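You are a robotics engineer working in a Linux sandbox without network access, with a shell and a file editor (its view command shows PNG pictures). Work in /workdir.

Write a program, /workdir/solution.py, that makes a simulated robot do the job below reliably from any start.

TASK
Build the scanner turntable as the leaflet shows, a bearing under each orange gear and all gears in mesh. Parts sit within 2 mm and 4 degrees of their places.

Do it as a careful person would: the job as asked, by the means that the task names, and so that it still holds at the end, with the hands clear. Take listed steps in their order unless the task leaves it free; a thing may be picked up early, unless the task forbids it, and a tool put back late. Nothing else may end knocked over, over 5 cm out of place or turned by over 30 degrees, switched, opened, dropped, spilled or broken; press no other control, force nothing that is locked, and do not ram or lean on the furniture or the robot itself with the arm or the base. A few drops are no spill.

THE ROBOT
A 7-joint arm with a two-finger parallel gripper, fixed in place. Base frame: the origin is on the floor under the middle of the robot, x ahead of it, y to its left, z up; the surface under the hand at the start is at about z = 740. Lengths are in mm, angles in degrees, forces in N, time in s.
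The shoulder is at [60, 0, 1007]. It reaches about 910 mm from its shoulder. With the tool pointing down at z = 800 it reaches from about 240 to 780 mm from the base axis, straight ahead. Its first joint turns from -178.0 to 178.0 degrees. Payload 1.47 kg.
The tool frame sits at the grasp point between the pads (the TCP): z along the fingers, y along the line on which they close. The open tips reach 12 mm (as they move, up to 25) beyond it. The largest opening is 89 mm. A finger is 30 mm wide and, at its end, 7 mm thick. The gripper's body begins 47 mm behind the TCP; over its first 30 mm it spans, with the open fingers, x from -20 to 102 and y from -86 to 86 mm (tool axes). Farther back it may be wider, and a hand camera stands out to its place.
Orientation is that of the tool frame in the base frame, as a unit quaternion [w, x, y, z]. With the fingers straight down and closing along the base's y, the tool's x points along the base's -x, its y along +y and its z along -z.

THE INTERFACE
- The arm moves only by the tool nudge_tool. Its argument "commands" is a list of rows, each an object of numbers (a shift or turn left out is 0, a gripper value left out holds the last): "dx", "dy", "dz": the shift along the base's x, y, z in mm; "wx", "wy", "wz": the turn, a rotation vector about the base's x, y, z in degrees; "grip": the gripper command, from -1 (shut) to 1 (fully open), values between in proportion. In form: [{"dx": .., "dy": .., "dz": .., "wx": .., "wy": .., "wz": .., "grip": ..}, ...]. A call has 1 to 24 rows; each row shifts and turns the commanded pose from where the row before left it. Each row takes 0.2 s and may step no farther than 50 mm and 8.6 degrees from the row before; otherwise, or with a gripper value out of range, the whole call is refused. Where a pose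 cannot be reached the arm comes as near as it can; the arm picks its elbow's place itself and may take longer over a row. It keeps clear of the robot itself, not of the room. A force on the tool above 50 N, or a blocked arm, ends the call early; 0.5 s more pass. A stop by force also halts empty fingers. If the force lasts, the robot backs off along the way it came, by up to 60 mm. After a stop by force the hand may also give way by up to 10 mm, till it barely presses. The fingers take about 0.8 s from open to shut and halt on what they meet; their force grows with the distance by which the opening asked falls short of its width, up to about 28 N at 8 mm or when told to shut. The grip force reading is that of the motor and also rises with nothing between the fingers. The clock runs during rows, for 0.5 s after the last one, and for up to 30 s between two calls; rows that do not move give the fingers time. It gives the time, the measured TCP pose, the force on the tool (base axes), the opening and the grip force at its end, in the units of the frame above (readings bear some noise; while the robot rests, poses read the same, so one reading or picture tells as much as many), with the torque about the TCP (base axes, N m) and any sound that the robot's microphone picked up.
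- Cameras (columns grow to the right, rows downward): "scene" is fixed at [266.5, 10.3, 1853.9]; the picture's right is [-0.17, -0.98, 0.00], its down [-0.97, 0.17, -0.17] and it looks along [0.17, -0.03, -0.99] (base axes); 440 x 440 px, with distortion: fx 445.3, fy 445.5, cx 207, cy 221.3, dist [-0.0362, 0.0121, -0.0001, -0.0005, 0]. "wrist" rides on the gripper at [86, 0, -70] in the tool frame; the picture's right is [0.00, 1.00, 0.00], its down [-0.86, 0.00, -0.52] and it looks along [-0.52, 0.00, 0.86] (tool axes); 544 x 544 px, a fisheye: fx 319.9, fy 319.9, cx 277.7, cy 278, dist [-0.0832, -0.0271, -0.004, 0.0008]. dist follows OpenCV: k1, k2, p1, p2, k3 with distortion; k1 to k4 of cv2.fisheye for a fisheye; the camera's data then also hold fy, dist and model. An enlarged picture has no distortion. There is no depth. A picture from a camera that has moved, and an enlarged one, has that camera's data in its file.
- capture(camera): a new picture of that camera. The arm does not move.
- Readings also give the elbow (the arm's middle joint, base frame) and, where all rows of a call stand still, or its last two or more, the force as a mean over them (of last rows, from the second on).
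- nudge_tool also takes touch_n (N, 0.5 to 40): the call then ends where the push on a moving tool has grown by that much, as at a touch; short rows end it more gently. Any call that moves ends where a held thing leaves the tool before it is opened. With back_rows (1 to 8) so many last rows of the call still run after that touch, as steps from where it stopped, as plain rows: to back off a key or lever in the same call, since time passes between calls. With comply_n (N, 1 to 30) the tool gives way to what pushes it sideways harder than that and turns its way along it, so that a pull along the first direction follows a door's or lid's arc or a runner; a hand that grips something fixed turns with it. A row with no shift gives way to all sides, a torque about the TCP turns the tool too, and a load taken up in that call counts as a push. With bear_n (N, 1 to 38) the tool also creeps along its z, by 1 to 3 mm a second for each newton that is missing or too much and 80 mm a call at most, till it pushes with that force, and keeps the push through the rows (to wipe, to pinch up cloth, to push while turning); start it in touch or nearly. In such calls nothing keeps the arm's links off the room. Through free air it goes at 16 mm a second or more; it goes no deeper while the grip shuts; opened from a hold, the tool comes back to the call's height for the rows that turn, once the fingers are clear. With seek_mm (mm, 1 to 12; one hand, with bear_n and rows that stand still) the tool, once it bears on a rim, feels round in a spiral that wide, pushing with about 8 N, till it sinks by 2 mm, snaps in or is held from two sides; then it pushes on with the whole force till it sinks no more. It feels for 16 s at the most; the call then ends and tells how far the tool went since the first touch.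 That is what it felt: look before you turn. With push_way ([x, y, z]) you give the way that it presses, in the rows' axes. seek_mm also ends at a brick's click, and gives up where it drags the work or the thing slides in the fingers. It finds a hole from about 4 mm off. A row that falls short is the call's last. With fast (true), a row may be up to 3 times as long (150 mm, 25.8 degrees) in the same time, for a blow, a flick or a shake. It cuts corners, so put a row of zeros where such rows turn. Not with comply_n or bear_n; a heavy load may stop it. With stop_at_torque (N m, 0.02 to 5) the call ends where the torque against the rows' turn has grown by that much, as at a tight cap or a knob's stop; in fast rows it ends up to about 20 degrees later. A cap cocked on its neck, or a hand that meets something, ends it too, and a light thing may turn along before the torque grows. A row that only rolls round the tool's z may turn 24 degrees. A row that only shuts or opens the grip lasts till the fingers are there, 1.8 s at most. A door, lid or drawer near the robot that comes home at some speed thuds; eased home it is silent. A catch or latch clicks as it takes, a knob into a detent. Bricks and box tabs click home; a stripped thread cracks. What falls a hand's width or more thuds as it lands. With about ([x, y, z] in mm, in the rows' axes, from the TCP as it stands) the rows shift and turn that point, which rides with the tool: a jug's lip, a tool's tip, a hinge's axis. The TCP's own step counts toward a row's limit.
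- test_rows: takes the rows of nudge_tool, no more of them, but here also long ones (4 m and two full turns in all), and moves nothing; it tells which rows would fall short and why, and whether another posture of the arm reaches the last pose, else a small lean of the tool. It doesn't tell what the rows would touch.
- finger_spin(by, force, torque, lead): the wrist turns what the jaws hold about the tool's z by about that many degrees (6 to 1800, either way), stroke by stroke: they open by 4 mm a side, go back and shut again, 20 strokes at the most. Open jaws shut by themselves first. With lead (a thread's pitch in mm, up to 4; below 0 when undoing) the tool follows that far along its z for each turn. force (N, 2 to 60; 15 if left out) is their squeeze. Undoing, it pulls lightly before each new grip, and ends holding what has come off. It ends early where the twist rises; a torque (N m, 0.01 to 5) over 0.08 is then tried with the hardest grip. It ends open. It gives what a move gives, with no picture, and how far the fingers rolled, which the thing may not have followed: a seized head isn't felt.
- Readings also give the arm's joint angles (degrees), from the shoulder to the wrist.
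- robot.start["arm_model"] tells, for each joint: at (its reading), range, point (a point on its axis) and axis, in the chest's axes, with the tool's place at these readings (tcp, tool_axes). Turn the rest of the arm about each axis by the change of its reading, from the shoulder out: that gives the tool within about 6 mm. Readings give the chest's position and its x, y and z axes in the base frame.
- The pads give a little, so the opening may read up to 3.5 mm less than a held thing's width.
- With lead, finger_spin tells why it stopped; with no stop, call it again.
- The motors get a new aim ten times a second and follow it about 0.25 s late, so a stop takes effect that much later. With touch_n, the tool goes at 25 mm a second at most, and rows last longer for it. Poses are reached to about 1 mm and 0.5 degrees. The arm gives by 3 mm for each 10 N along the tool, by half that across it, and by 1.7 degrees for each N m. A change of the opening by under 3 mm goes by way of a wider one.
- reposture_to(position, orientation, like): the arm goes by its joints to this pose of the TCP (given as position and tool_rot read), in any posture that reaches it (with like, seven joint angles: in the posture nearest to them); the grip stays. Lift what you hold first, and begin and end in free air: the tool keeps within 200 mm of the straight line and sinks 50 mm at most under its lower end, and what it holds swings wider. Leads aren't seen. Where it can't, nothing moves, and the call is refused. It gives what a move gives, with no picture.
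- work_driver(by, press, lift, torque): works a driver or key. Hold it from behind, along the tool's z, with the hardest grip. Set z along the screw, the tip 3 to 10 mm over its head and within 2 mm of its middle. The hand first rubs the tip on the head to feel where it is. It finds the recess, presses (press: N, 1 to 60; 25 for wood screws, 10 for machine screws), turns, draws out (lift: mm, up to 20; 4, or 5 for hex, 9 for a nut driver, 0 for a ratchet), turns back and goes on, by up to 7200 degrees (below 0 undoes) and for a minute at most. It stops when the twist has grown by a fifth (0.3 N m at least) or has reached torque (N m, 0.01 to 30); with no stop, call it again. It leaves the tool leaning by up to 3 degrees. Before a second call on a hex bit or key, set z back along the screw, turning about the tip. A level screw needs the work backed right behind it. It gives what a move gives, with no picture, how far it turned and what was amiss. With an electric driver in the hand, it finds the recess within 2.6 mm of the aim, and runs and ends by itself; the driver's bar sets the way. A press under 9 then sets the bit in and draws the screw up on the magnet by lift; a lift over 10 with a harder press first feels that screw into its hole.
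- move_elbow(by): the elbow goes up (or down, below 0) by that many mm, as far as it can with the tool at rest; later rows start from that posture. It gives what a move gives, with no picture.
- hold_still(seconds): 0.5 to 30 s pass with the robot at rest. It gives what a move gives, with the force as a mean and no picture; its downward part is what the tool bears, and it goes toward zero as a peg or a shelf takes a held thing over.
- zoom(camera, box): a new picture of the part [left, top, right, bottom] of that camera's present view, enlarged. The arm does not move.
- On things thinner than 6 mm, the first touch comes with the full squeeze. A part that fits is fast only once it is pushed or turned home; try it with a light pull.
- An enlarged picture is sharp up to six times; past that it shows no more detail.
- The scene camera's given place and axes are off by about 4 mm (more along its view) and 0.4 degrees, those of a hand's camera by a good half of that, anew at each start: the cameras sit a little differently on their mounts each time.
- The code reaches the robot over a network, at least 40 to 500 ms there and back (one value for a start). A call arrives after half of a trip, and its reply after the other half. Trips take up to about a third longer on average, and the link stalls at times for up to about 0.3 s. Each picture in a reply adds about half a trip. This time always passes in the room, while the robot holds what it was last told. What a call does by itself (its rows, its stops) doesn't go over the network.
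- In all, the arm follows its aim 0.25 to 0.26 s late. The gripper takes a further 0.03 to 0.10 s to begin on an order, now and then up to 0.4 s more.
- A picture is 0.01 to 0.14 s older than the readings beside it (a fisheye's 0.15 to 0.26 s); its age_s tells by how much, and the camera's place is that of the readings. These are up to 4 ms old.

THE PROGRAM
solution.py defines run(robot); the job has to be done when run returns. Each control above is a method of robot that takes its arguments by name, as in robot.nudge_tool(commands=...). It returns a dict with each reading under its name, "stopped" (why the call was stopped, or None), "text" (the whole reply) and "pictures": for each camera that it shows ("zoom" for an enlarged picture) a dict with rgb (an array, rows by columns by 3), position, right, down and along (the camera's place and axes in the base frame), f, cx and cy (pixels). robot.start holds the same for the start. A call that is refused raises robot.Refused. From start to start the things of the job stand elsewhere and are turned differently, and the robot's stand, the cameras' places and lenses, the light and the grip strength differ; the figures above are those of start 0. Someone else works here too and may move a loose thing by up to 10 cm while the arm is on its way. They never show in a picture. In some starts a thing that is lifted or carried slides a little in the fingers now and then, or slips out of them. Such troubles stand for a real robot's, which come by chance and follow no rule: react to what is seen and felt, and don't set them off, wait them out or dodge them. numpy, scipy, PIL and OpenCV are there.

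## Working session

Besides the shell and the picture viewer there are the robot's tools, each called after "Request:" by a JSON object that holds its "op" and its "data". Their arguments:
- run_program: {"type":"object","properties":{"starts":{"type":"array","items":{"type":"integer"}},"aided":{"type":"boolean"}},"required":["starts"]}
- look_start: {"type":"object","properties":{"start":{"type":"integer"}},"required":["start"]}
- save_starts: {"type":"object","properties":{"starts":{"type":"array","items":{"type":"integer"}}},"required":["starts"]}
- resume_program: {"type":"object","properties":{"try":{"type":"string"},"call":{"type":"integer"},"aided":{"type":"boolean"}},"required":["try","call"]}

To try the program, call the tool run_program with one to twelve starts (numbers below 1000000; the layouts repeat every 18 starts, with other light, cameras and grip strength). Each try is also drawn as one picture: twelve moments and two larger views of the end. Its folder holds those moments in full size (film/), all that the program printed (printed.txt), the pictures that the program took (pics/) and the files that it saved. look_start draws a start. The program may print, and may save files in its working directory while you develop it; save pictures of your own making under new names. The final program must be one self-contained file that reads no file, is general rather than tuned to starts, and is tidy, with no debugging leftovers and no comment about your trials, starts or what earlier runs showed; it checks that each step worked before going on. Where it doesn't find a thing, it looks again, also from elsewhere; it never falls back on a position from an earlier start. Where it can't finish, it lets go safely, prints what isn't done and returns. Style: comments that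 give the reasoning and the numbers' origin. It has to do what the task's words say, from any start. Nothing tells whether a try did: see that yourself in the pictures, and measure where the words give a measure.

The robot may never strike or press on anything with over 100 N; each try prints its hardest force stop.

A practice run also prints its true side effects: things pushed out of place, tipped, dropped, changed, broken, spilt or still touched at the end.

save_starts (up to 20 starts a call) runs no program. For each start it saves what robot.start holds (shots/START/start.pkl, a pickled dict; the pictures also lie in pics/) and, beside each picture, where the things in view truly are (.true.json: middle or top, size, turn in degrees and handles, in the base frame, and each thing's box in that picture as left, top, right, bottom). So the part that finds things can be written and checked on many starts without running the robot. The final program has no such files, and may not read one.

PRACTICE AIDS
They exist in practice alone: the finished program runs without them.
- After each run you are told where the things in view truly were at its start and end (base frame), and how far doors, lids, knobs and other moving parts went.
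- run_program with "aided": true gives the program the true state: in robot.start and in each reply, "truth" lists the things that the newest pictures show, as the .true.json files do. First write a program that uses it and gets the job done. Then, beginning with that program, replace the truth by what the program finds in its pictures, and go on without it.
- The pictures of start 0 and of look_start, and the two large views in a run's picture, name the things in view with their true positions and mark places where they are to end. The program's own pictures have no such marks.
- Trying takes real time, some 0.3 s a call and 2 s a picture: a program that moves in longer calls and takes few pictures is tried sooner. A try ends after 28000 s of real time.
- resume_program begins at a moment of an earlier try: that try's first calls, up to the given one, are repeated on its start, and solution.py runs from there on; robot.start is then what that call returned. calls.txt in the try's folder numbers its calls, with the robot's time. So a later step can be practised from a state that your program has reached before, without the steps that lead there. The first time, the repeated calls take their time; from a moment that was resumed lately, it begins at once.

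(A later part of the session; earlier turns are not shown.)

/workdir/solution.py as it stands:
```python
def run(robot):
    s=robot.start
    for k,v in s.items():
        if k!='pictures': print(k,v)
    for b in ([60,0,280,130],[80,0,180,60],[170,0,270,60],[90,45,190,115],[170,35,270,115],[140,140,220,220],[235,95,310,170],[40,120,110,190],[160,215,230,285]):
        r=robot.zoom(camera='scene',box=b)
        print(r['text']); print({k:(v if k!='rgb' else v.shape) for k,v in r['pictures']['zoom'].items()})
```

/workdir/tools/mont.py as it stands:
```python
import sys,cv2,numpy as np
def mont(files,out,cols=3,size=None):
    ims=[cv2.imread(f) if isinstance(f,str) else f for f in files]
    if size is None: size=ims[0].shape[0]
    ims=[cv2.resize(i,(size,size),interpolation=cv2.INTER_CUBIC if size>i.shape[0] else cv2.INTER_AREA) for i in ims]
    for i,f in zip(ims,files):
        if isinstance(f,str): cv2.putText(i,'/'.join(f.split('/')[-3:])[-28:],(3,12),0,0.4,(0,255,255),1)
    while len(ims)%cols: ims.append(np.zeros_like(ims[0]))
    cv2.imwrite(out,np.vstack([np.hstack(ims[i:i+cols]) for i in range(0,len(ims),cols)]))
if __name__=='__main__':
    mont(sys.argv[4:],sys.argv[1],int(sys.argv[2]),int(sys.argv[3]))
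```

```bash
cd /workdir; cat > tools/lay.py <<'E'
import pickle,json,numpy as np
N={'turntable base':'base','ball bearing':'b','planet gear':'p','sun gear':'sun','ring gear':'ring','gear keeper':'keep','turntable platter':'plat'}
for s in range(18):
    d=pickle.load(open(f'shots/{s}/start.pkl','rb'))
    T={}
    for c in ('scene','wrist'):
        for t in json.load(open(f'shots/{s}/pics/000_{c}.true.json'))['things']:
            if t['name'] in N: T[(t['name'],tuple(t['centre']))]=t
    sc=d['pictures']['scene'];w=d['pictures']['wrist']
    print(s,d['position'],np.round(d['joint angles']),'scene',np.round(sc['position']),sc['f'],'w',w['f'],np.round(np.array(w['position'])-d['position'],1))
    print('   ','|'.join(f"{N[t['name']]} {t['centre'][0]:.0f},{t['centre'][1]:.0f}" +(f" y{t['yaw']:.0f} z{t['foot_top_z'][0]}" if 'base' in t['name'] else '') for t in sorted(T.values(),key=lambda t:t['name'])))
E
python3 tools/lay.py
```

```text
0 [415.2, 204.4, 1063.4] [  65.  -16.  -31.  115.   -8.   79. -143.] scene [ 266.   10. 1854.] 445.3 w 319.9 [-84.7   0.5  70.8]
    b 507,290|b 511,-325|b 425,-25|keep 362,63|p 308,-276|p 524,-244|p 499,-124|ring 676,279|sun 416,179|base 569,20 y88 z740.0|plat 658,-235
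1 [414.2, -206.7, 1076.4] [-40. -14.   8. 113.   2.  80. 148.] scene [ 138.  266. 1746.] 464.7 w 319.9 [-86.5   0.4  70.5]
    b 343,243|b 684,17|b 410,167|keep 697,186|p 484,-52|p 370,-107|p 403,-205|ring 591,374|sun 558,250|base 563,99 y178 z740.0|plat 656,-108
2 [434.2, 80.5, 1059.1] [  87.  -40.  -54.  119.  -31.   88. -139.] scene [ 257.   72. 2125.] 590.1 w 319.9 [-85.5  -0.7  70.7]
    b 467,49|b 409,-143|b 474,-167|keep 563,242|p 374,-7|p 762,-47|p 546,-266|ring 691,216|sun 761,102|base 630,26 y-72 z740.0|plat 665,-215
3 [488.1, 25.2, 1023.4] [  89.  -37.  -67.  116.  -34.   82. -148.] scene [ 268.  121. 1752.] 528.8 w 319.9 [-86.    0.6  70.6]
    b 470,154|b 505,311|b 742,75|keep 523,397|p 565,206|p 363,-129|p 523,-230|ring 665,334|sun 351,56|base 622,71 y-97 z740.0|plat 650,-127
4 [388.0, 153.9, 1023.5] [  74.  -31.  -39.  129.  -20.   76. -137.] scene [ 392. -219. 1762.] 392.9 w 319.9 [-85.6   0.5  70.6]
    b 482,234|b 522,-228|b 491,-28|keep 554,133|p 477,-141|p 772,-58|p 524,-307|ring 714,228|sun 584,238|base 634,-22 y-107 z740.0|plat 703,-225
5 [477.9, 206.4, 995.1] [  26.   -2.    0.  114.    0.   68. -154.] scene [ 326. -142. 1816.] 368.9 w 319.9 [-85.3   0.6  70.6]
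    b 540,270|b 628,232|b 533,-93|keep 454,254|p 483,-13|p 404,17|p 384,-120|ring 612,375|sun 518,105|base 696,75 y115 z740.0|plat 712,-127
6 [406.5, 229.5, 1045.9] [  47.  -13.  -12.  117.   -3.   75. -144.] scene [ 354. -184. 1686.] 411.0 w 319.9 [-86.    0.8  70.7]
    b 473,152|b 391,26|b 723,105|keep 462,248|p 452,-81|p 451,72|p 497,-174|ring 622,318|sun 410,396|base 604,99 y-81 z740.0|plat 628,-82
7 [414.0, 42.5, 1049.3] [  81.  -47.  -51.  124.  -35.   90. -139.] scene [ 310.  396. 1715.] 426.3 w 319.9 [-85.5  -1.   70.6]
    b 391,67|b 658,37|b 725,103|keep 432,219|p 701,-58|p 383,128|p 431,-10|ring 629,398|sun 468,388|base 586,192 y57 z740.0|plat 565,-73
8 [269.0, 285.5, 991.9] [  54.  -24.   -0.  136.    0.   68. -126.] scene [ 323.  427. 1760.] 465.6 w 319.9 [-85.6   0.9  70.8]
    b 654,388|b 730,192|b 475,245|keep 360,225|p 720,305|p 460,-8|p 440,113|ring 530,490|sun 449,343|base 595,240 y-97 z740.0|plat 605,-41
9 [447.5, -119.3, 1047.0] [-101.  -43.   61.  116.   37.   89.  130.] scene [ 320.  293. 1774.] 403.7 w 319.9 [-85.1   0.2  70.6]
    b 480,-63|b 732,100|b 398,-59|keep 446,35|p 401,-166|p 350,22|p 494,-136|ring 637,325|sun 448,218|base 594,52 y-85 z740.0|plat 667,-119
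10 [309.1, -433.5, 1076.0] [-59.   4.  -1.  94.   0.  82. 120.] scene [ 177.  109. 1770.] 427.9 w 319.9 [-84.6   0.3  71. ]
    b 452,177|b 776,64|b 457,-99|keep 734,196|p 383,-300|p 551,-163|p 506,-261|ring 604,298|sun 517,131|base 627,-16 y104 z740.0|plat 689,-236
11 [475.3, -243.8, 992.9] [-24.   1.  -7. 111.   0.  68. 149.] scene [ 188.   69. 1812.] 551.0 w 319.9 [-85.   -0.1  70.6]
    b 741,-34|b 492,-177|b 438,-147|keep 658,132|p 476,80|p 478,-51|p 388,-46|ring 581,337|sun 568,203|base 609,-9 y-94 z740.0|plat 658,-185
12 [453.6, -92.1, 1026.0] [-99. -47.  62. 119.  40.  88. 132.] scene [ 240.  415. 2089.] 590.1 w 319.9 [-86.3  -0.1  70.7]
    b 659,419|b 521,23|b 605,272|keep 520,270|p 413,19|p 538,153|p 536,-62|ring 710,325|sun 587,354|base 655,162 y-86 z740.0|plat 681,-95
13 [364.4, -285.3, 1091.7] [-34. -12.  -8. 109.  -2.  83. 138.] scene [ 310.  -62. 1770.] 466.0 w 319.9 [-86.6   0.1  70.9]
    b 724,68|b 426,-192|b 590,155|keep 369,215|p 418,23|p 483,166|p 349,-60|ring 596,366|sun 683,223|base 620,44 y-86 z740.0|plat 585,-140
14 [363.1, 125.7, 1090.5] [  63.  -34.  -29.  123.  -16.   88. -141.] scene [ 362. -259. 1711.] 457.5 w 319.9 [-85.1   0.6  70.9]
    b 323,135|b 334,-191|b 574,284|keep 342,-50|p 427,138|p 475,-240|p 523,-74|ring 694,276|sun 465,251|base 554,81 y-90 z740.0|plat 653,-98
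15 [386.2, 293.8, 999.0] [  43.   -7.   -1.  119.   -0.   68. -138.] scene [ 384.  -50. 1754.] 424.5 w 319.9 [-84.7   0.4  70.8]
    b 430,50|b 633,239|b 576,158|keep 494,208|p 529,-75|p 519,13|p 567,-233|ring 594,362|sun 527,101|base 666,45 y-6 z740.0|plat 700,-140
16 [393.0, 33.6, 1050.3] [  79.  -52.  -48.  127.  -36.   94. -137.] scene [ 378.  280. 1777.] 457.7 w 319.9 [-85.   -0.5  70.6]
    b 801,275|b 476,69|b 571,205|keep 707,254|p 536,136|p 537,-29|p 558,-190|ring 640,444|sun 471,166|base 663,94 y-88 z740.0|plat 690,-106
17 [391.1, -247.2, 1055.8] [-40. -13.   2. 116.   1.  77. 143.] scene [ 254.  -13. 1746.] 477.6 w 319.9 [-85.6   0.8  70.9]
    b 391,46|b 387,141|b 690,3|keep 421,312|p 479,-204|p 494,-32|p 457,-107|ring 582,264|sun 612,87|base 491,98 y91 z740.0|plat 663,-125
```

```bash
cd /workdir; cat > tools/base_lib.py <<'E'
import numpy as np, cv2, pickle
from scipy.spatial.transform import Rotation as Rot
R0=np.diag([-1.,1,-1])
def Rz(a): return Rot.from_euler('z',a,degrees=True).as_matrix()
class Arm:
    def __init__(s,robot):
        s.r=robot; s.last=robot.start; s.log=[]
    @property
    def p(s): return np.array(s.last['position'],float)
    @property
    def R(s):
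        q=s.last['tool_rot']; return Rot.from_quat([q[1],q[2],q[3],q[0]]).as_matrix()
    def call(s,rows,**k):
        s.last=s.r.nudge_tool(commands=rows,**k); return s.last
    def show(s,tag=''):
        l=s.last
        print(tag,'t',l['t'],l['position'],np.round(Rot.from_matrix(s.R@R0.T).as_rotvec(degrees=True),2),'F',l['ft_force'],'M',l['moment'],'w',l['width'],l['grasp_force'],l['stopped'],list(l.get('pictures',{})))
    def goto(s,p,R=None,grip=None,step=45,rstep=8,**k):
        if R is None: R=s.R
        for it in range(4):
            d=np.array(p,float)-s.p; w=Rot.from_matrix(R@s.R.T).as_rotvec(degrees=True)
            n=int(max(1,np.ceil(np.linalg.norm(d)/step),np.ceil(np.linalg.norm(w)/rstep)))
            row=dict(zip(('dx','dy','dz','wx','wy','wz'),map(float,np.r_[d,w]/n)))
            if grip is not None: row['grip']=grip
            s.call([dict(row) for _ in range(min(n,24))],**k)
            if n<=24 or s.last['stopped']: break
        return s.last
def project(c,P):
    P=np.atleast_2d(P)-np.array(c['position'])
    x,y,z=P@np.array(c['right']),P@np.array(c['down']),P@np.array(c['along'])
    if c.get('model')=='fisheye':
        r=np.hypot(x,y)+1e-9; th=np.arctan2(r,z); k=c['dist']; t2=th*th
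        s=th*(1+t2*(k[0]+t2*(k[1]+t2*(k[2]+t2*k[3]))))/r; x,y=x*s,y*s
    else:
        x,y=x/z,y/z
        if c.get('model')=='radial':
            k1,k2,p1,p2,k3=c['dist']; r2=x*x+y*y; g=1+r2*(k1+r2*(k2+r2*k3))
            x,y=x*g+2*p1*x*y+p2*(r2+2*x*x),y*g+p1*(r2+2*y*y)+2*p2*x*y
    return np.c_[c['f']*x+c['cx'],c.get('fy',c['f'])*y+c['cy']]
def zoom_at(robot,cam,P,rad,name='wrist'):
    a=np.linspace(0,6.283,16)
    uv=project(cam,np.array(P)+rad*np.c_[np.cos(a),np.sin(a),0*a])
    m=(uv.min(0)+uv.max(0))/2; h=max((uv.max(0)-uv.min(0)).max()/2,20)
    return robot.zoom(camera=name,box=[int(m[0]-h),int(m[1]-h),int(m[0]+h),int(m[1]+h)])['pictures']['zoom']
E
cat tools/base_lib.py > solution.py; cat >> solution.py <<'E'
def run(robot):
    a=Arm(robot); T={t['name']:t for t in robot.start['truth']}
    out={}
    for n in ['sun gear','gear keeper','ball bearing','planet gear','turntable base','turntable platter','ring gear']:
        t=T[n]; c=np.array(t['centre']); c[2]=t['foot_top_z'][1]; rad=max(t['size'][:2])/2*1.25
        if n=='gear keeper': rad=48
        h=70 if rad<50 else 150
        r=a.goto(c+[60,0,max(h,880-c[2])],R0); a.show(n)
        if n=='sun gear': print(r['text'],r.keys())
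        cam=r['pictures']['wrist'] if 'wrist' in r.get('pictures',{}) else robot.capture(camera='wrist')['pictures']['wrist']
        out[n+'_top']=zoom_at(robot,cam,c,rad)
        r=a.goto(c+[-80,0,70],R0); a.show(n)
        cam=r['pictures']['wrist'] if 'wrist' in r.get('pictures',{}) else robot.capture(camera='wrist')['pictures']['wrist']
        out[n+'_side']=zoom_at(robot,cam,t['centre'],rad if 'base' not in n else 50)
        a.goto(c+[0,0,150],R0)
    pickle.dump(out,open('looks.pkl','wb'))
E
```

```text
(no output)
```

Request:
{"op": "run_program", "data": {"starts": [0], "aided": true}}

```text
start 0: the program ran to its end; ended at 48 s after 49 calls; force stops 0; side effects: none; picture: runs/003_start0/film.png
truly, at the start (base frame, mm): turntable base middle [569.0, 20.0, 770.0], turned 88.0 degrees; ball bearing middle [507.0, 290.0, 743.0], turned 14.0 degrees; planet gear middle [308.0, -276.0, 747.0], turned -132.0 degrees; ball bearing middle [511.0, -325.0, 743.0], turned 72.0 degrees; planet gear middle [524.0, -244.0, 747.0], turned 104.0 degrees; ball bearing middle [425.0, -25.0, 743.0], turned -30.0 degrees; planet gear middle [499.0, -124.0, 747.0], turned 174.0 degrees; sun gear middle [416.0, 179.0, 747.0], turned 13.0 degrees; ring gear middle [676.0, 279.0, 755.0], turned 176.0 degrees; gear keeper middle [362.0, 63.0, 744.0], turned -13.0 degrees; turntable platter middle [658.0, -235.0, 758.0], turned 20.0 degrees
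truly, at the end (base frame, mm): turntable base middle [569.0, 20.0, 770.0], turned 88.0 degrees; ball bearing middle [507.0, 290.0, 743.0], turned 14.0 degrees; planet gear middle [308.0, -276.0, 747.0], turned -132.0 degrees; ball bearing middle [511.0, -325.0, 743.0], turned 72.0 degrees; planet gear middle [524.0, -244.0, 747.0], turned 104.0 degrees; ball bearing middle [425.0, -25.0, 743.0], turned -30.0 degrees; planet gear middle [499.0, -124.0, 747.0], turned 174.0 degrees; sun gear middle [416.0, 179.0, 747.0], turned 13.0 degrees; ring gear middle [676.0, 279.0, 755.0], turned 176.0 degrees; turntable platter middle [658.0, -235.0, 758.0], turned 20.0 degrees; leaflet middle [859.0, -30.0, 873.0], turned -90.0 degrees
sun gear t 1.8 [476.0, 178.6, 879.8] [0.   0.11 0.  ] F [0.4, 0.4, 0.4] M [0.0, 0.01, -0.01] w 88.7 0.0 None []
t: 1.8
position: [476.0, 178.6, 879.8]
tool_rot: [-0.001, 0.0, 1.0, 0.0]
ft_force: [0.4, 0.4, 0.4]
moment: [0.0, 0.01, -0.01]
width: 88.7
grasp_force: 0.0
joint angles: [60.5, 4.3, -37.6, 128.3, 3.5, 48.5, -159.4]
elbow: [118.7, 38.7, 1295.4]
joints allow a turn about the tool's z of: [360.0, -10.0]
chest position: [0.0, 0.0, 1007.0]
chest axes: [[1.0, 0.0, 0.0], [0.0, 1.0, 0.0], [0.0, 0.0, 1.0]] dict_keys(['stopped', 'text', 't', 'position', 'tool_rot', 'ft_force', 'moment', 'width', 'grasp_force', 'joint angles', 'elbow', "joints allow a turn about the tool's z of", 'chest position', 'chest axes', 'truth', 'pictures'])
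sun gear t 4.0 [335.7, 179.5, 824.4] [ 0.   -0.23  0.11] F [-0.2, 0.1, -0.2] M [-0.02, 0.03, -0.02] w 88.7 0.3 None []
gear keeper t 7.4 [421.7, 63.5, 880.1] [0.23 0.   0.11] F [-0.3, -0.3, 0.1] M [0.02, -0.02, 0.01] w 88.7 0.0 None []
gear keeper t 9.6 [282.9, 63.2, 817.9] [-0.46 -0.23  0.  ] F [0.1, -0.8, 1.0] M [-0.04, 0.01, 0.03] w 88.7 0.0 None []
ball bearing t 13.3 [484.1, -24.9, 878.6] [0.11 0.11 0.  ] F [-0.2, 0.4, 0.0] M [-0.01, -0.02, -0.02] w 88.7 0.2 None []
ball bearing t 15.5 [344.8, -23.6, 816.8] [-0.46 -0.34  0.  ] F [-1.0, -0.8, 0.4] M [-0.02, -0.01, -0.03] w 88.7 0.2 None []
planet gear t 19.2 [559.6, -124.0, 880.2] [0.34 0.23 0.  ] F [-0.1, 0.1, 0.6] M [-0.05, -0.02, 0.02] w 88.7 0.1 None []
planet gear t 21.6 [419.3, -124.8, 823.7] [-0.23 -0.23 -0.11] F [-0.3, 0.0, 0.2] M [0.0, 0.03, 0.02] w 88.7 0.0 None []
turntable base t 26.2 [629.9, 19.0, 950.2] [-0.11  0.   -0.11] F [-0.1, -1.1, 0.5] M [0.01, -0.03, -0.01] w 88.7 0.1 None []
turntable base t 29.2 [488.5, 21.4, 869.9] [-0.11  0.11 -0.11] F [1.0, 0.3, 0.1] M [0.02, 0.02, 0.01] w 88.7 0.1 None []
turntable platter t 34.4 [704.3, -212.5, 929.2] [-0.23  0.   -0.34] F [0.8, 0.3, 0.4] M [-0.04, 0.02, -0.03] w 88.7 0.1 None []
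turntable platter t 36.5 [578.2, -231.9, 845.2] [0.11 0.   0.46] F [1.0, -0.5, -0.7] M [-0.02, -0.01, 0.01] w 88.7 0.0 None []
ring gear t 43.0 [723.4, 206.1, 920.4] [ 0.   -0.46  0.11] F [-0.7, -0.1, -0.5] M [-0.01, 0.03, 0.02] w 88.7 0.0 None []
ring gear t 46.0 [596.7, 280.1, 840.0] [ 0.    0.   -0.23] F [0.8, -0.1, -0.2] M [-0.05, -0.01, -0.01] w 88.7 0.1 None []
```

```bash
cd /workdir; ls runs/003_start0 runs/003_start0/pics | grep -v json | tr '\n' ' '; python3 tools/mont.py view/a.png 4 480 runs/003_start0/pics/*zoom.png
```

```text
runs/003_start0: calls.txt film film.png looks.pkl pics printed.txt solution.py  runs/003_start0/pics: 000_scene.png 000_wrist.png 002_wrist.png 003_zoom.png 005_wrist.png 006_zoom.png 010_wrist.png 011_zoom.png 013_wrist.png 014_zoom.png 018_wrist.png 019_zoom.png 021_wrist.png 022_zoom.png 026_wrist.png 027_zoom.png 029_wrist.png 030_zoom.png 034_wrist.png 035_zoom.png 038_wrist.png 039_zoom.png 043_wrist.png 044_zoom.png 046_wrist.png 047_zoom.png 051_wrist.png 052_zoom.png 054_wrist.png 055_zoom.png 
```

View /workdir/view/a.png

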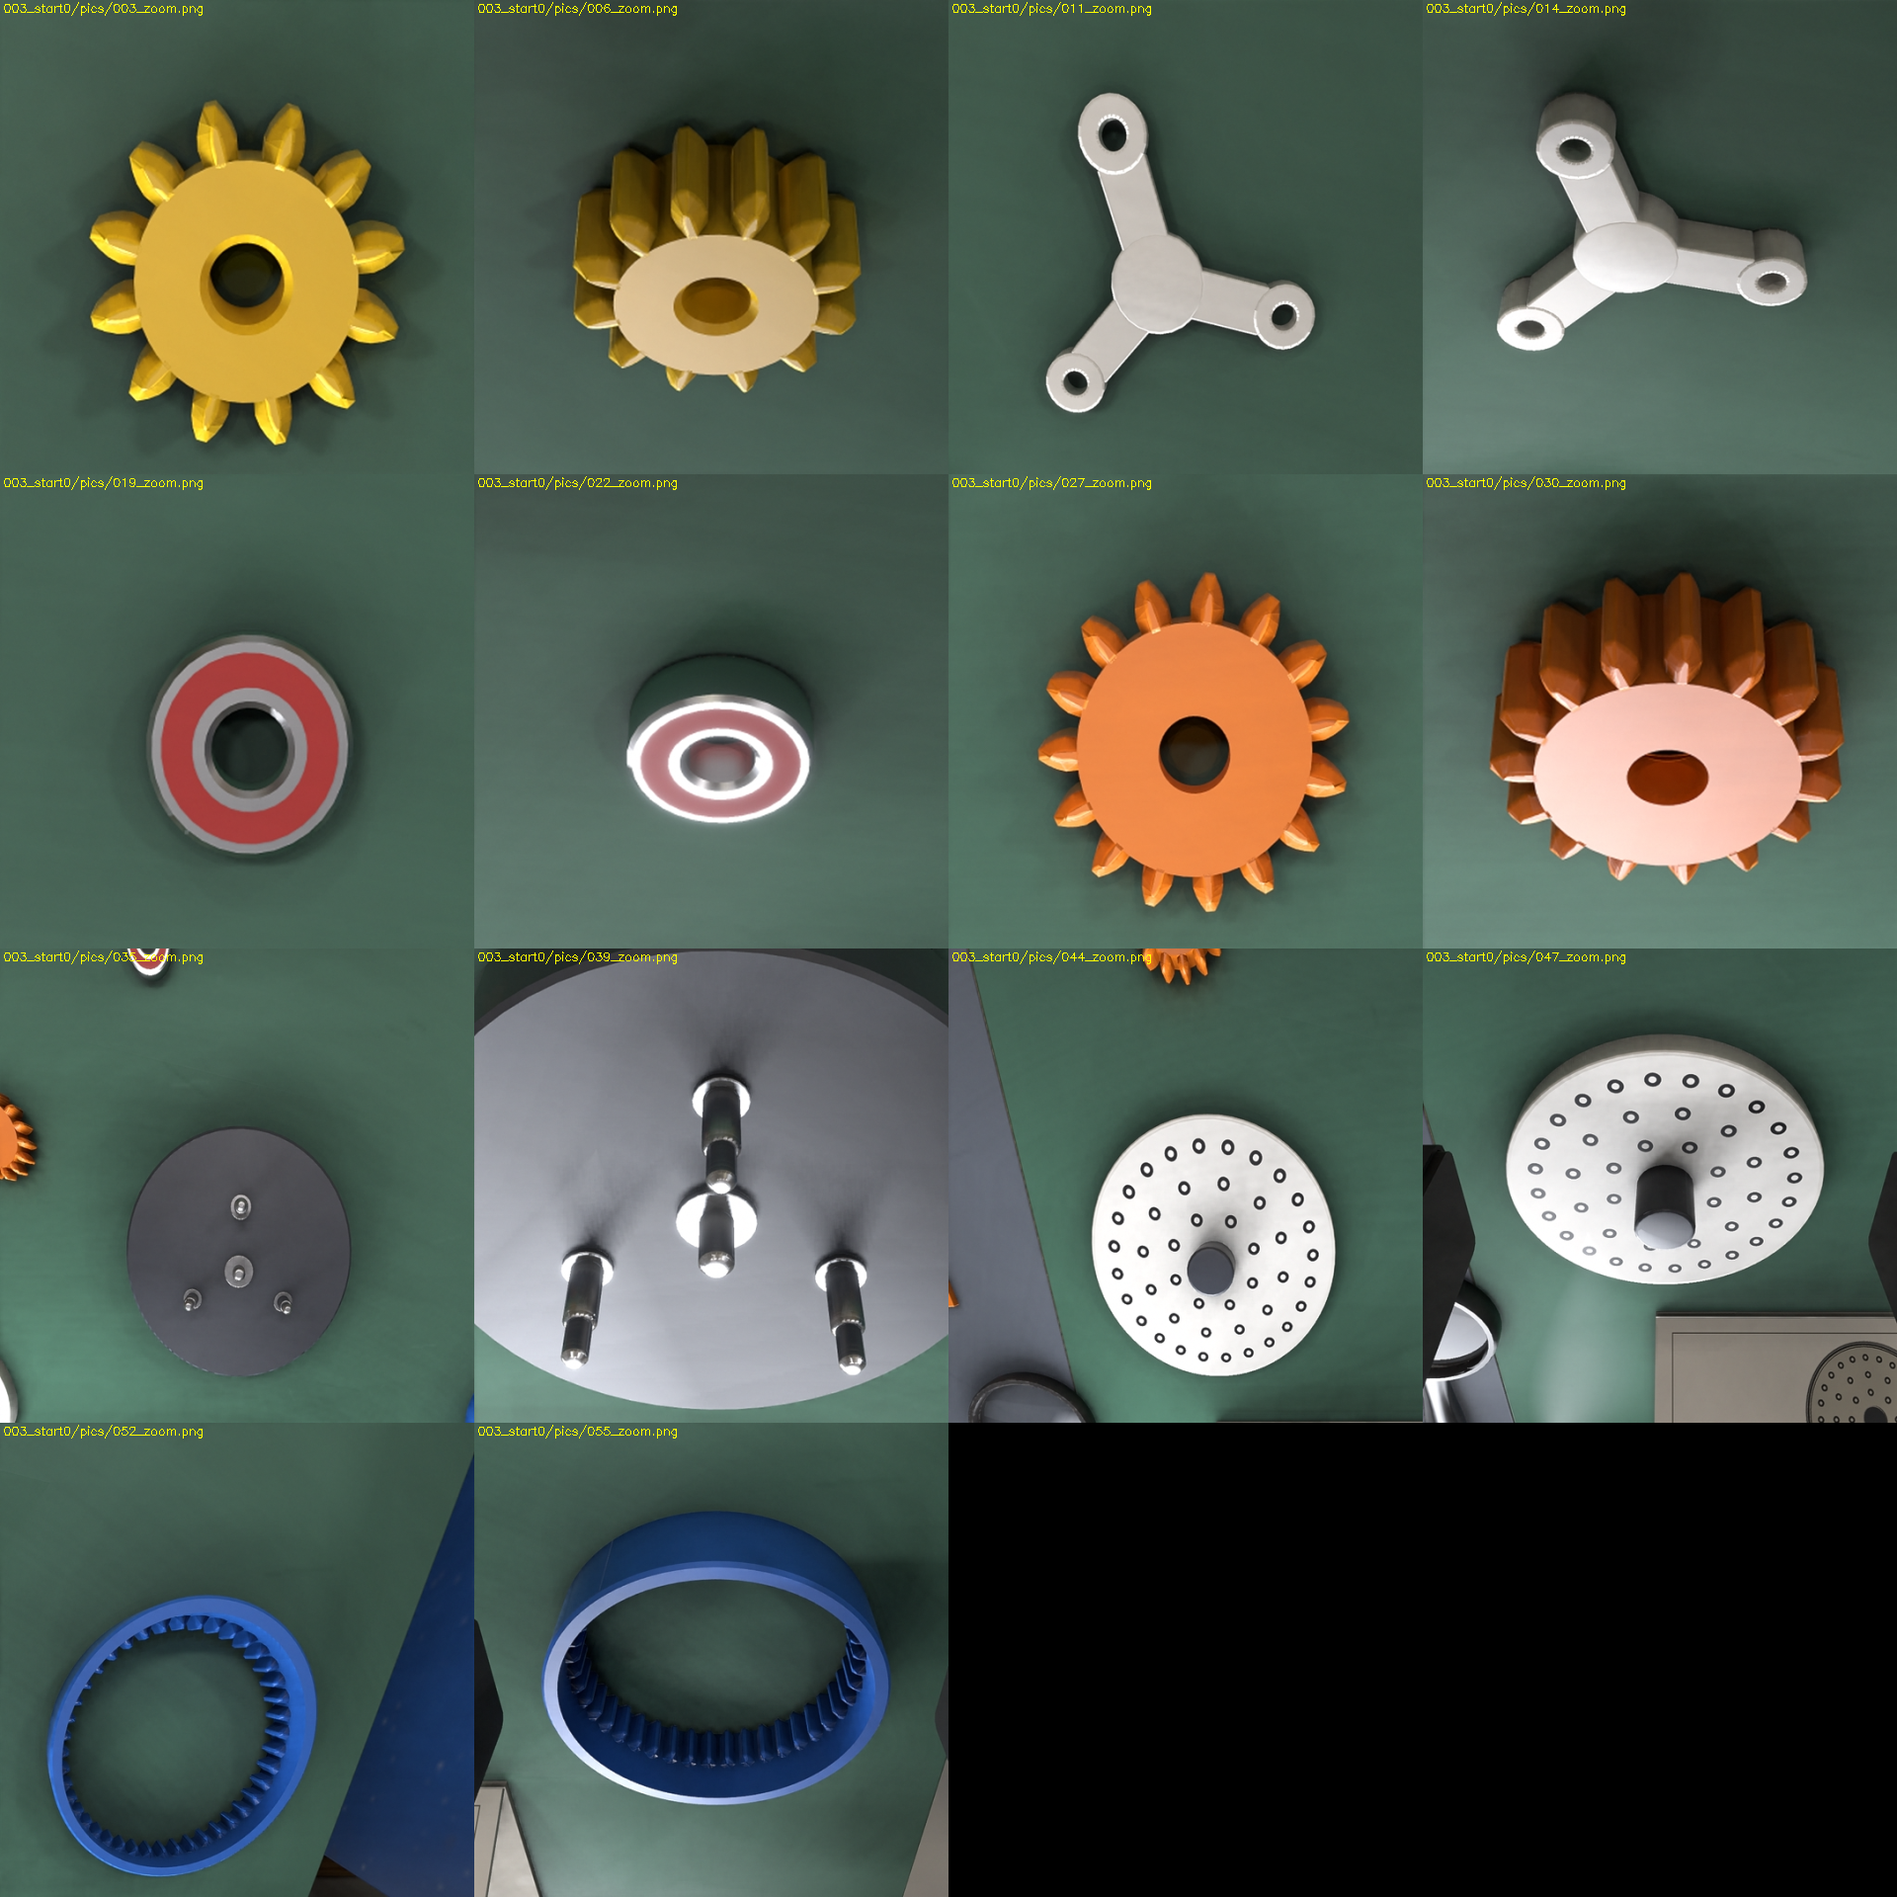

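```bash
cd /workdir; cat > tools/m1.py <<'E'
import sys; sys.path.insert(0,'tools')
from base_lib import *
from mont import mont
L=pickle.load(open('runs/003_start0/looks.pkl','rb'))
def rect(c,ctr,z,half,n=900):
    g=(np.arange(n)-(n-1)/2)*2*half/n
    X,Y=np.meshgrid(g,-g)
    uv=project(c,np.c_[X.ravel()+ctr[0],Y.ravel()+ctr[1],np.full(n*n,z)]).astype(np.float32)
    im=cv2.remap(c['rgb'],uv[:,0].reshape(n,n),uv[:,1].reshape(n,n),cv2.INTER_CUBIC)[:,:,::-1].copy()
    st=5 if half<30 else 10
    for v in np.arange(-(half//st)*st,half,st):
        k=int(round(v*n/2/half+(n-1)/2))
        if 0<=k<n:
            im[k,::6]=255;im[::6,k]=255
    return im
ims=[rect(L['sun gear_top'],(416,179),754,22),rect(L['planet gear_top'],(499,-124),754,24),rect(L['gear keeper_top'],(362,63),749,50),rect(L['turntable base_top'],(569,20),770,75)]
mont(ims,'view/a.png',2,900)
c=L['turntable base_side']; print({k:v for k,v in c.items() if k!='rgb'})
im=cv2.resize(c['rgb'][:,:,::-1],None,fx=3,fy=3,interpolation=cv2.INTER_CUBIC)
for k in range(4):
    a=np.radians(88+90+120*k); r=33.75 if k<3 else 0
    for z in range(766,802,2):
        for dy in (-8,8):
            uv=(project(c,[569+r*np.cos(a),20+r*np.sin(a)+dy,z])[0]+.5)*3-.5
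            cv2.circle(im,tuple(int(round(v)) for v in uv),2,(0,0,255),-1)
        if z%10==0: cv2.putText(im,str(z),tuple(int(round(v)) for v in uv+[5,4]),0,.5,(0,255,255))
cv2.imwrite('view/b.png',im[300:1550,200:1500])
E
python3 tools/m1.py
```

```text
{'position': array([403.7,  22.3, 940.9]), 'right': array([ 0.0019,  1.    , -0.0026]), 'down': array([ 8.553e-01, -4.000e-04,  5.181e-01]), 'along': array([ 0.5181, -0.0032, -0.8553]), 'f': 1178.0, 'cx': 283.2, 'cy': 10.9, 'age_s': 0.242}
```

View /workdir/view/a.png

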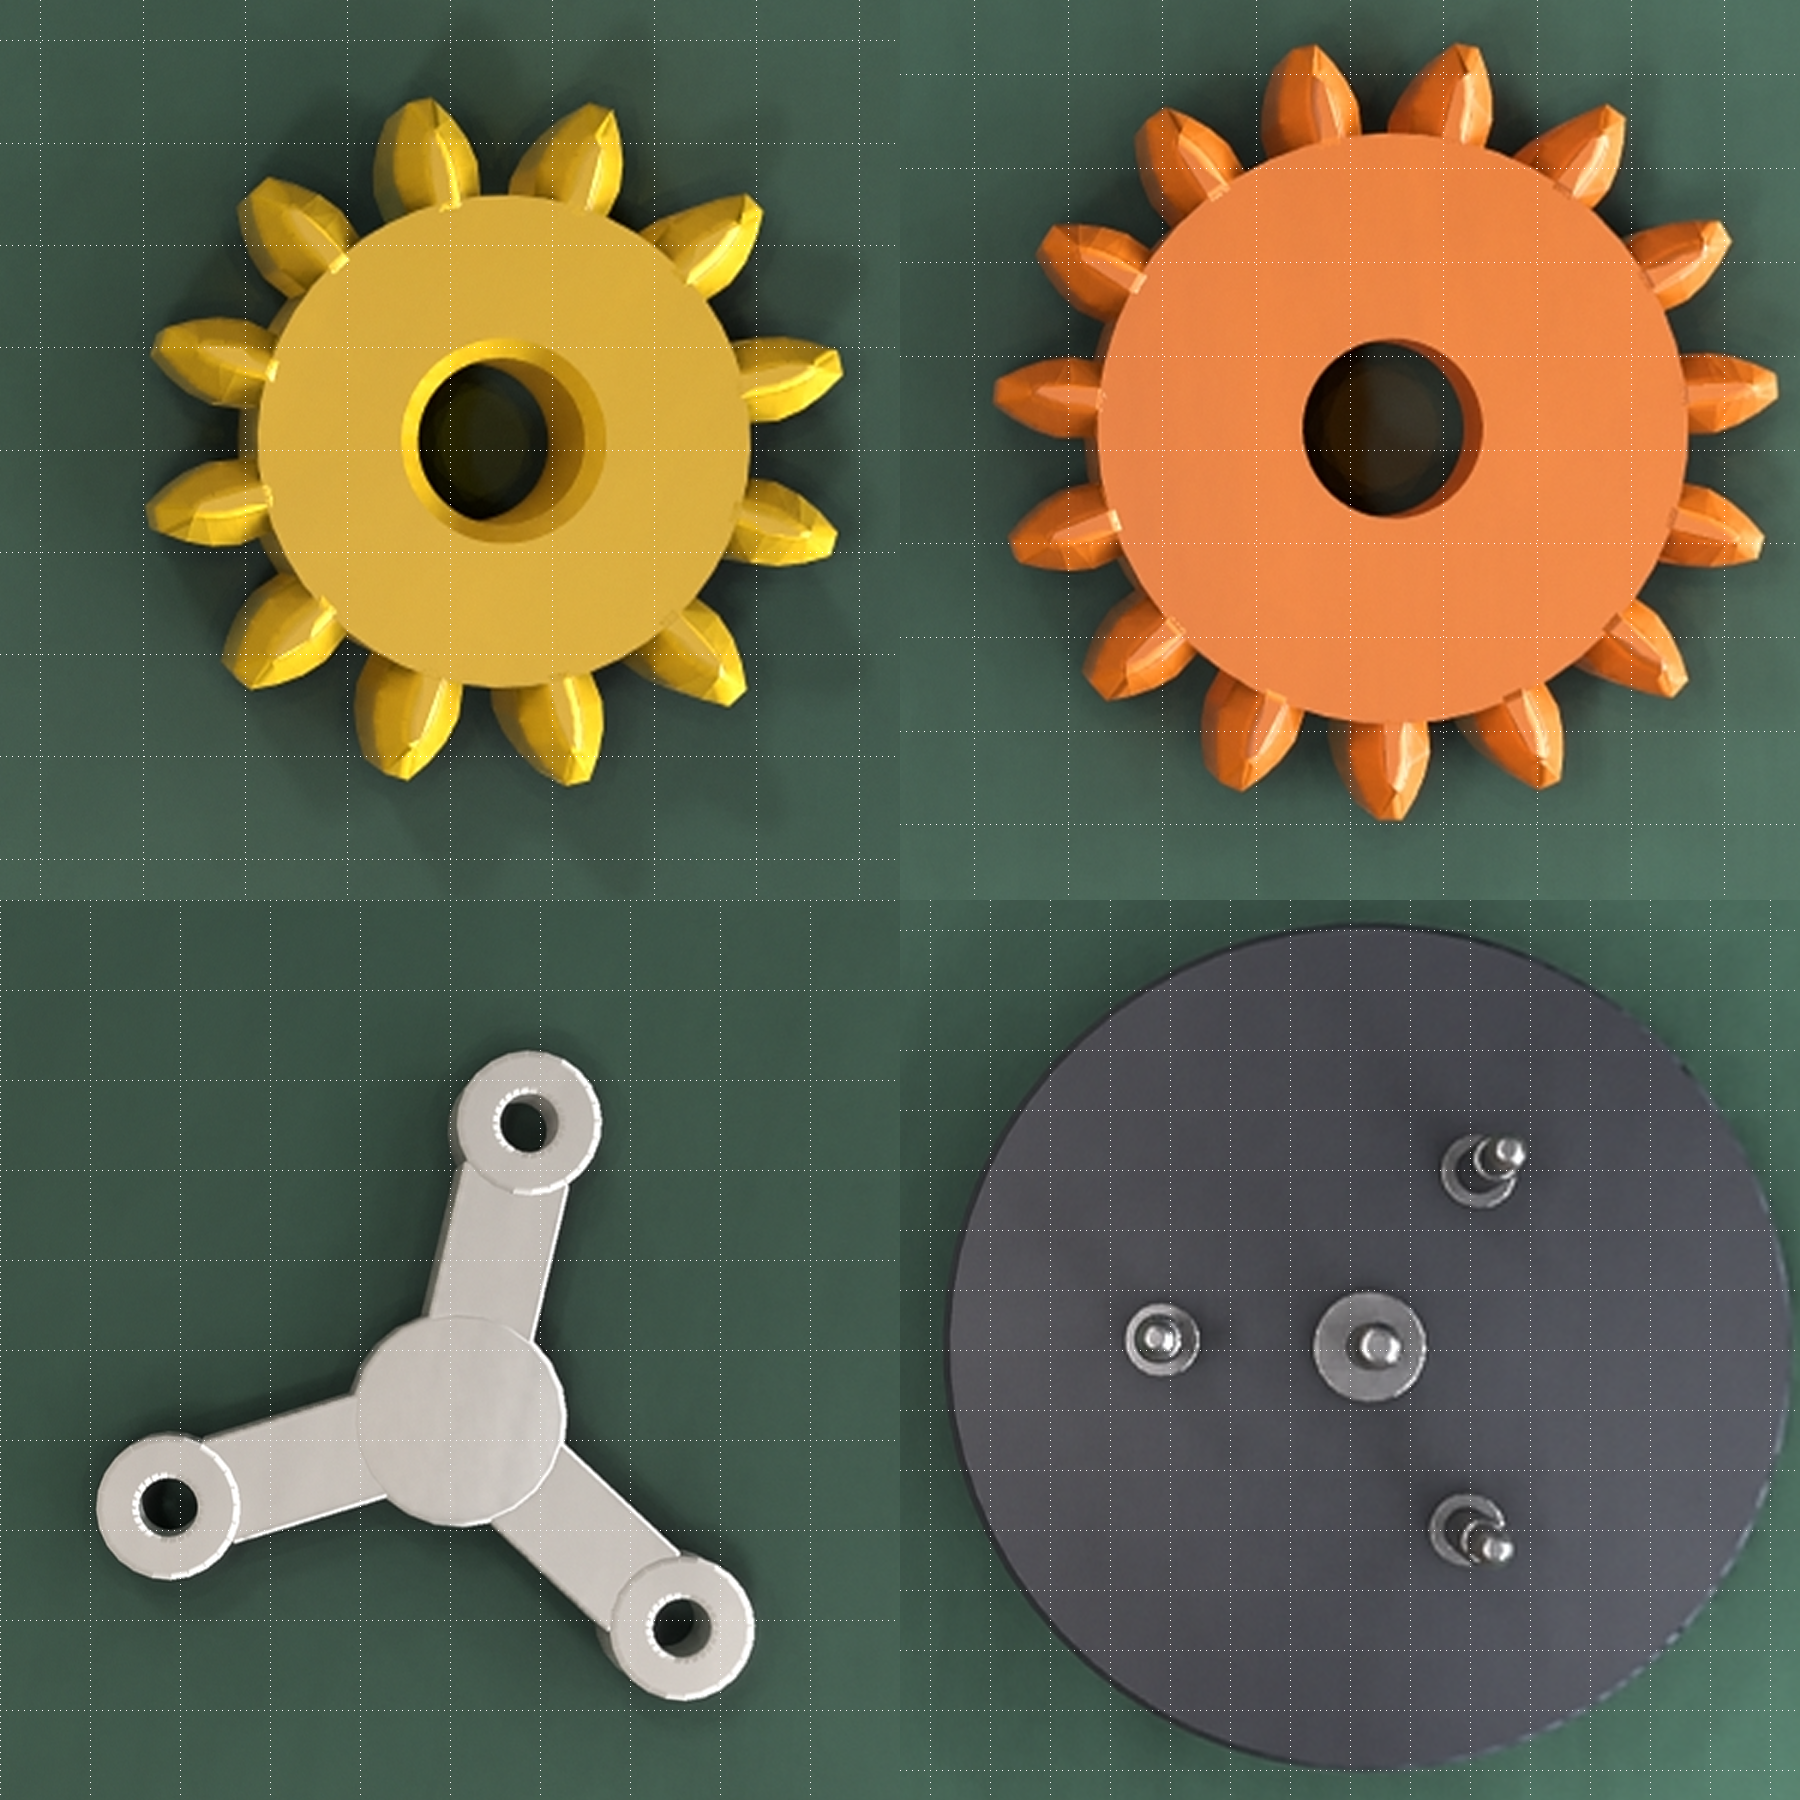

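View /workdir/view/b.png

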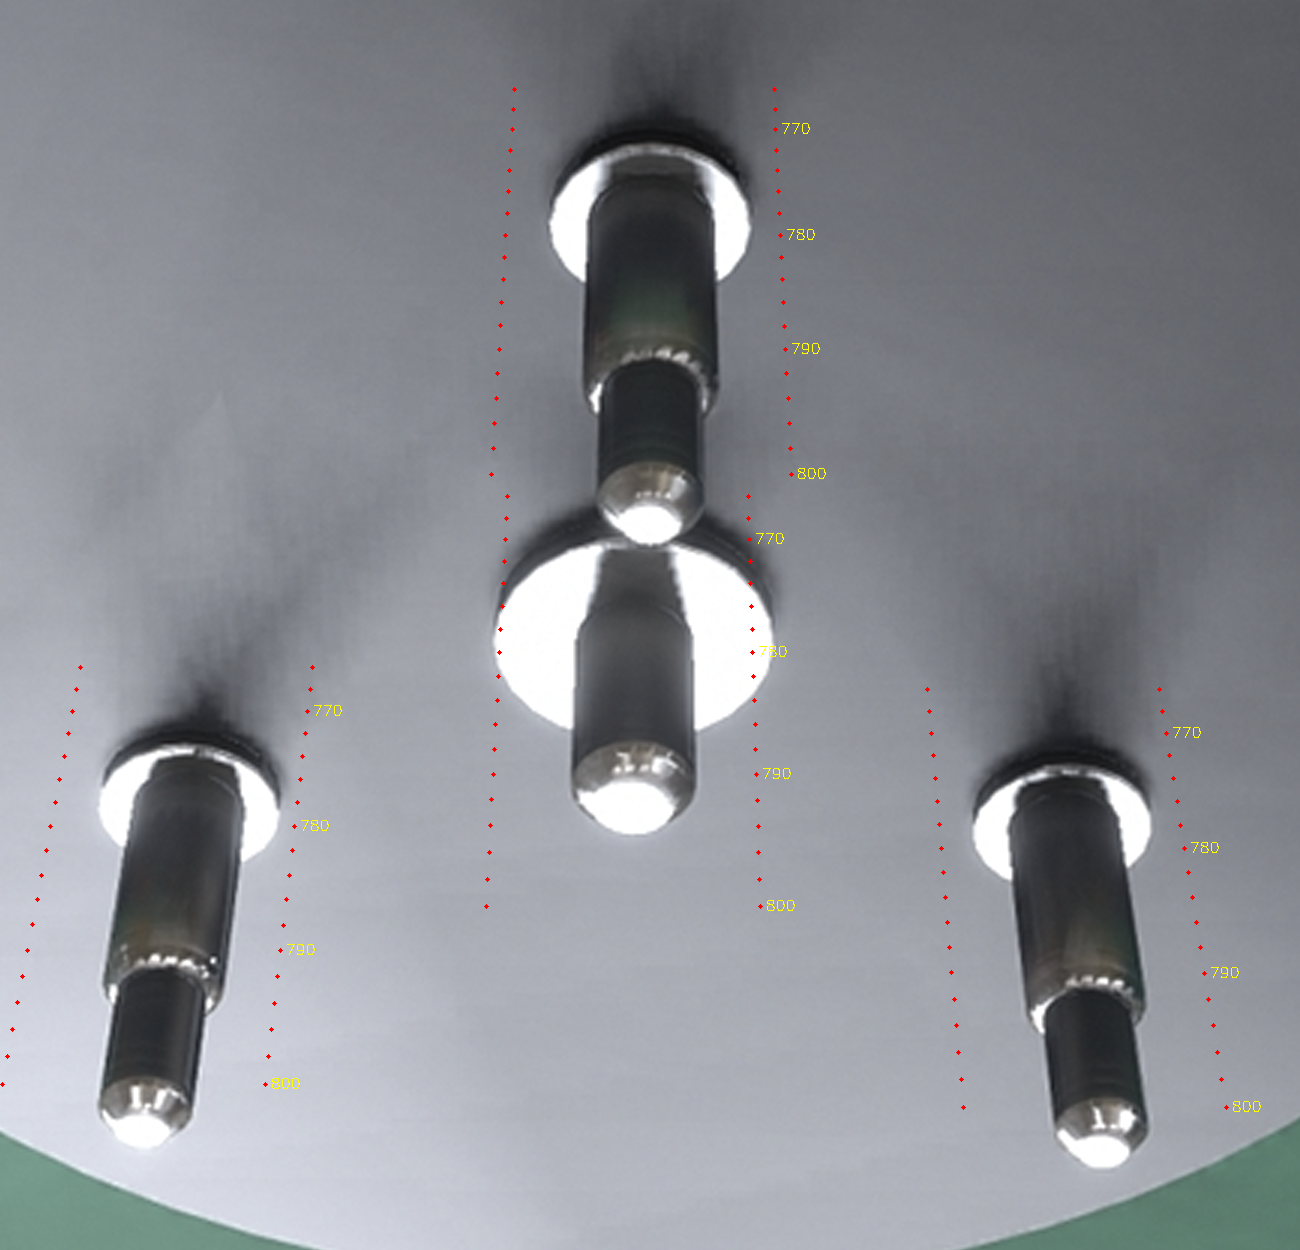

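```bash
cd /workdir; cat tools/base_lib.py > solution.py; cat >> solution.py <<'E'
def quat(R):
    q=Rot.from_matrix(R).as_quat(); return [float(q[3]),float(q[0]),float(q[1]),float(q[2])]
def Ry(a): return Rot.from_euler('y',a,degrees=True).as_matrix()
def run(robot):
    a=Arm(robot); T={t['name']:t for t in robot.start['truth']}
    out={}
    def sh(tag):
        l=a.last; print(tag,l['t'],l['position'],l['tool_rot'],l['ft_force'],l['width'],l['stopped'],np.round(l['joint angles']))
    a.last=robot.reposture_to(position=[450,0,1060],orientation=quat(Rz(180)@R0),like=[0,-10,0,110,0,75,0]); print(a.last['text'])
    out['s0']=robot.capture(camera='wrist')['pictures']['wrist']
    out['sc']=robot.capture(camera='scene')['pictures']['scene']
    c=np.array([658,-235,752.])
    views=[]
    for yaw,off,z,tilt in [(180,-60,900,0),(180,0,860,0),(180,60,830,0),(100,-30,880,0),(100,40,830,0),(30,-30,880,0),(30,50,830,0),(170,-30,880,0),(270,-30,880,0),(270,40,830,0),(180,-10,880,-20),(180,-60,900,0)]:
        R=Rz(yaw)@R0
        p=c+R[:,0]*off; p[2]=z
        a.goto(p,R@Ry(tilt)); sh('view')
        robot.hold_still(seconds=0.5)
        r=robot.capture(camera='wrist'); cam=r['pictures']['wrist']
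        z=zoom_at(robot,cam,c,70)
        views.append((r['position'] if 'position' in r else a.last['position'],r.get('tool_rot',a.last['tool_rot']),cam,z))
    print(r.keys())
    out['views']=views
    a.goto([450,-100,900],Rz(180)@R0)
    a.goto([380,-140,800],Rz(180)@R0); sh('at')
    for i in range(3): a.call([{}]); sh('zero')
    for i in range(6): a.call([{'dx':0.2}]); sh('dx+.2')
    for i in range(6): a.call([{'dx':-0.2}]); sh('dx-.2')
    for i in range(4): a.call([{'dy':0.3}]); sh('dy+.3')
    for i in range(4): a.call([{'dy':-0.3}]); sh('dy-.3')
    for g in (1,0.6,0.3,0,-0.25,-0.5,-0.8,-1):
        a.goto([380,-140,775],Rz(180)@R0); a.call([{'grip':g}]); sh('grip %g'%g)
        out['g%g'%g]=(a.last['position'],a.last['tool_rot'],a.last['width'],robot.capture(camera='wrist')['pictures']['wrist'])
        a.call([{'dz':-1.2}]*24,touch_n=3); sh('touch')
        if g==1: print(a.last['text'])
        a.last=robot.hold_still(seconds=0.5); sh('hold')
        a.call([{},{},{}]); sh('zero')
        a.call([{'dz':-2},{},{},{}]); sh('-2')
    pickle.dump(out,open('looks.pkl','wb'))
E
```

```text
(no output)
```

Request:
{"op": "run_program", "data": {"starts": [0], "aided": true}}

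```text
start 0: the program ran to its end; ended at 156 s after 132 calls; force stops 0; side effects: none; picture: runs/004_start0/film.png
truly, at the start (base frame, mm): turntable base middle [569.0, 20.0, 770.0], turned 88.0 degrees; ball bearing middle [507.0, 290.0, 743.0], turned 14.0 degrees; planet gear middle [308.0, -276.0, 747.0], turned -132.0 degrees; ball bearing middle [511.0, -325.0, 743.0], turned 72.0 degrees; planet gear middle [524.0, -244.0, 747.0], turned 104.0 degrees; ball bearing middle [425.0, -25.0, 743.0], turned -30.0 degrees; planet gear middle [499.0, -124.0, 747.0], turned 174.0 degrees; sun gear middle [416.0, 179.0, 747.0], turned 13.0 degrees; ring gear middle [676.0, 279.0, 755.0], turned 176.0 degrees; gear keeper middle [362.0, 63.0, 744.0], turned -13.0 degrees; turntable platter middle [658.0, -235.0, 758.0], turned 20.0 degrees
truly, at the end (base frame, mm): turntable base middle [569.0, 20.0, 770.0], turned 88.0 degrees; ball bearing middle [507.0, 290.0, 743.0], turned 14.0 degrees; planet gear middle [308.0, -276.0, 747.0], turned -132.0 degrees; ball bearing middle [511.0, -325.0, 743.0], turned 72.0 degrees; planet gear middle [524.0, -244.0, 747.0], turned 104.0 degrees; ball bearing middle [425.0, -25.0, 743.0], turned -30.0 degrees; planet gear middle [499.0, -124.0, 747.0], turned 174.0 degrees; sun gear middle [416.0, 179.0, 747.0], turned 13.0 degrees; ring gear middle [676.0, 279.0, 755.0], turned 176.0 degrees; gear keeper middle [362.0, 63.0, 744.0], turned -13.0 degrees; turntable platter middle [658.0, -235.0, 758.0], turned 20.0 degrees; stepper driver middle [516.0, -469.0, 756.0], turned -93.0 degrees; stepper driver middle [564.0, -470.0, 756.0], turned -86.0 degrees; antistatic pad middle [540.0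, -500.0, 742.0], turned -90.0 degrees; stepper driver middle [518.0, -528.0, 756.0], turned -96.0 degrees; stepper driver middle [563.0, -530.0, 756.0], turned -83.0 degrees
[380.4, -139.9, 764.7] [0.0, 1.0, 0.001, 0.0] [-0.3, 0.5, 0.2] 32.9 None [ -9.   3. -14. 154.   2.  23. -25.]
-2 128.9 [380.6, -139.8, 764.6] [0.0, 1.0, 0.0, 0.0] [-2.5, -1.5, 5.6] 32.9 None [ -9.   3. -14. 154.   2.  23. -25.]
grip -0.5 131.2 [379.3, -139.7, 772.6] [0.0, 1.0, 0.001, 0.0] [-0.1, -0.3, -0.3] 21.8 None [ -9.   1. -14. 154.   1.  25. -24.]
touch 133.8 [380.2, -140.0, 765.4] [0.0, 1.0, 0.001, 0.0] [0.7, 0.2, -0.9] 21.8 stopped in row 8: the force on the tool changed by as much as was asked; the commanded pose now lies on the row's line, as far along as the tool got [ -9.   3. -14. 154.   2.  23. -25.]
hold 135.1 [380.3, -140.0, 765.5] [0.0, 1.0, 0.001, 0.0] [-0.7, 0.3, 0.1] 21.8 None [ -9.   3. -14. 154.   2.  23. -25.]
zero 136.4 [380.3, -140.0, 765.5] [0.0, 1.0, 0.001, 0.0] [0.7, -0.2, -0.4] 21.8 None [ -9.   3. -14. 154.   2.  23. -25.]
-2 137.9 [380.4, -140.1, 765.2] [0.0, 1.0, 0.001, 0.0] [-2.5, 1.0, 4.8] 21.8 None [ -9.   3. -14. 154.   2.  23. -25.]
grip -0.8 140.1 [379.5, -139.4, 772.8] [0.0, 1.0, 0.001, 0.0] [-1.4, 0.6, 0.3] 8.0 None [ -9.   1. -14. 154.   1.  25. -24.]
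touch 143.0 [379.2, -139.3, 764.9] [0.0, 1.0, 0.001, 0.0] [0.0, 0.9, -0.1] 8.0 stopped in row 9: the force on the tool changed by as much as was asked; the commanded pose now lies on the row's line, as far along as the tool got [ -9.   3. -14. 154.   2.  23. -25.]
hold 144.2 [379.2, -139.3, 764.9] [0.0, 1.0, 0.001, 0.0] [0.0, -0.1, -0.1] 8.0 None [ -9.   3. -14. 154.   2.  23. -25.]
zero 145.5 [379.2, -139.3, 764.9] [0.0, 1.0, 0.001, 0.0] [0.4, 0.7, -0.1] 8.0 None [ -9.   3. -14. 154.   2.  23. -25.]
-2 147.1 [379.2, -139.3, 764.9] [0.0, 1.0, 0.001, 0.0] [-1.7, 0.6, 5.3] 8.0 None [ -9.   3. -14. 154.   2.  23. -25.]
grip -1 149.1 [379.2, -140.5, 772.5] [-0.001, 1.0, -0.003, 0.0] [1.1, 0.6, -0.8] 0.0 None [ -9.   2. -14. 154.   1.  25. -24.]
touch 152.1 [380.4, -140.0, 764.4] [-0.001, 1.0, -0.003, 0.0] [0.7, -0.1, 0.9] 0.0 stopped in row 9: the force on the tool changed by as much as was asked; the commanded pose now lies on the row's line, as far along as the tool got [ -9.   3. -14. 154.   2.  23. -25.]
hold 153.3 [380.4, -140.0, 764.4] [-0.001, 1.0, -0.003, 0.0] [0.1, -0.1, 0.3] 0.0 None [ -9.   3. -14. 154.   2.  23. -25.]
zero 154.7 [380.4, -140.0, 764.4] [-0.001, 1.0, -0.003, 0.0] [-0.1, -0.5, 0.7] 0.0 None [ -9.   3. -14. 154.   2.  23. -25.]
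-2 156.2 [380.4, -140.1, 764.3] [-0.001, 1.0, -0.003, 0.0] [-2.3, 0.6, 5.8] 0.0 None [ -9.   3. -14. 154.   2.  23. -25.]
```

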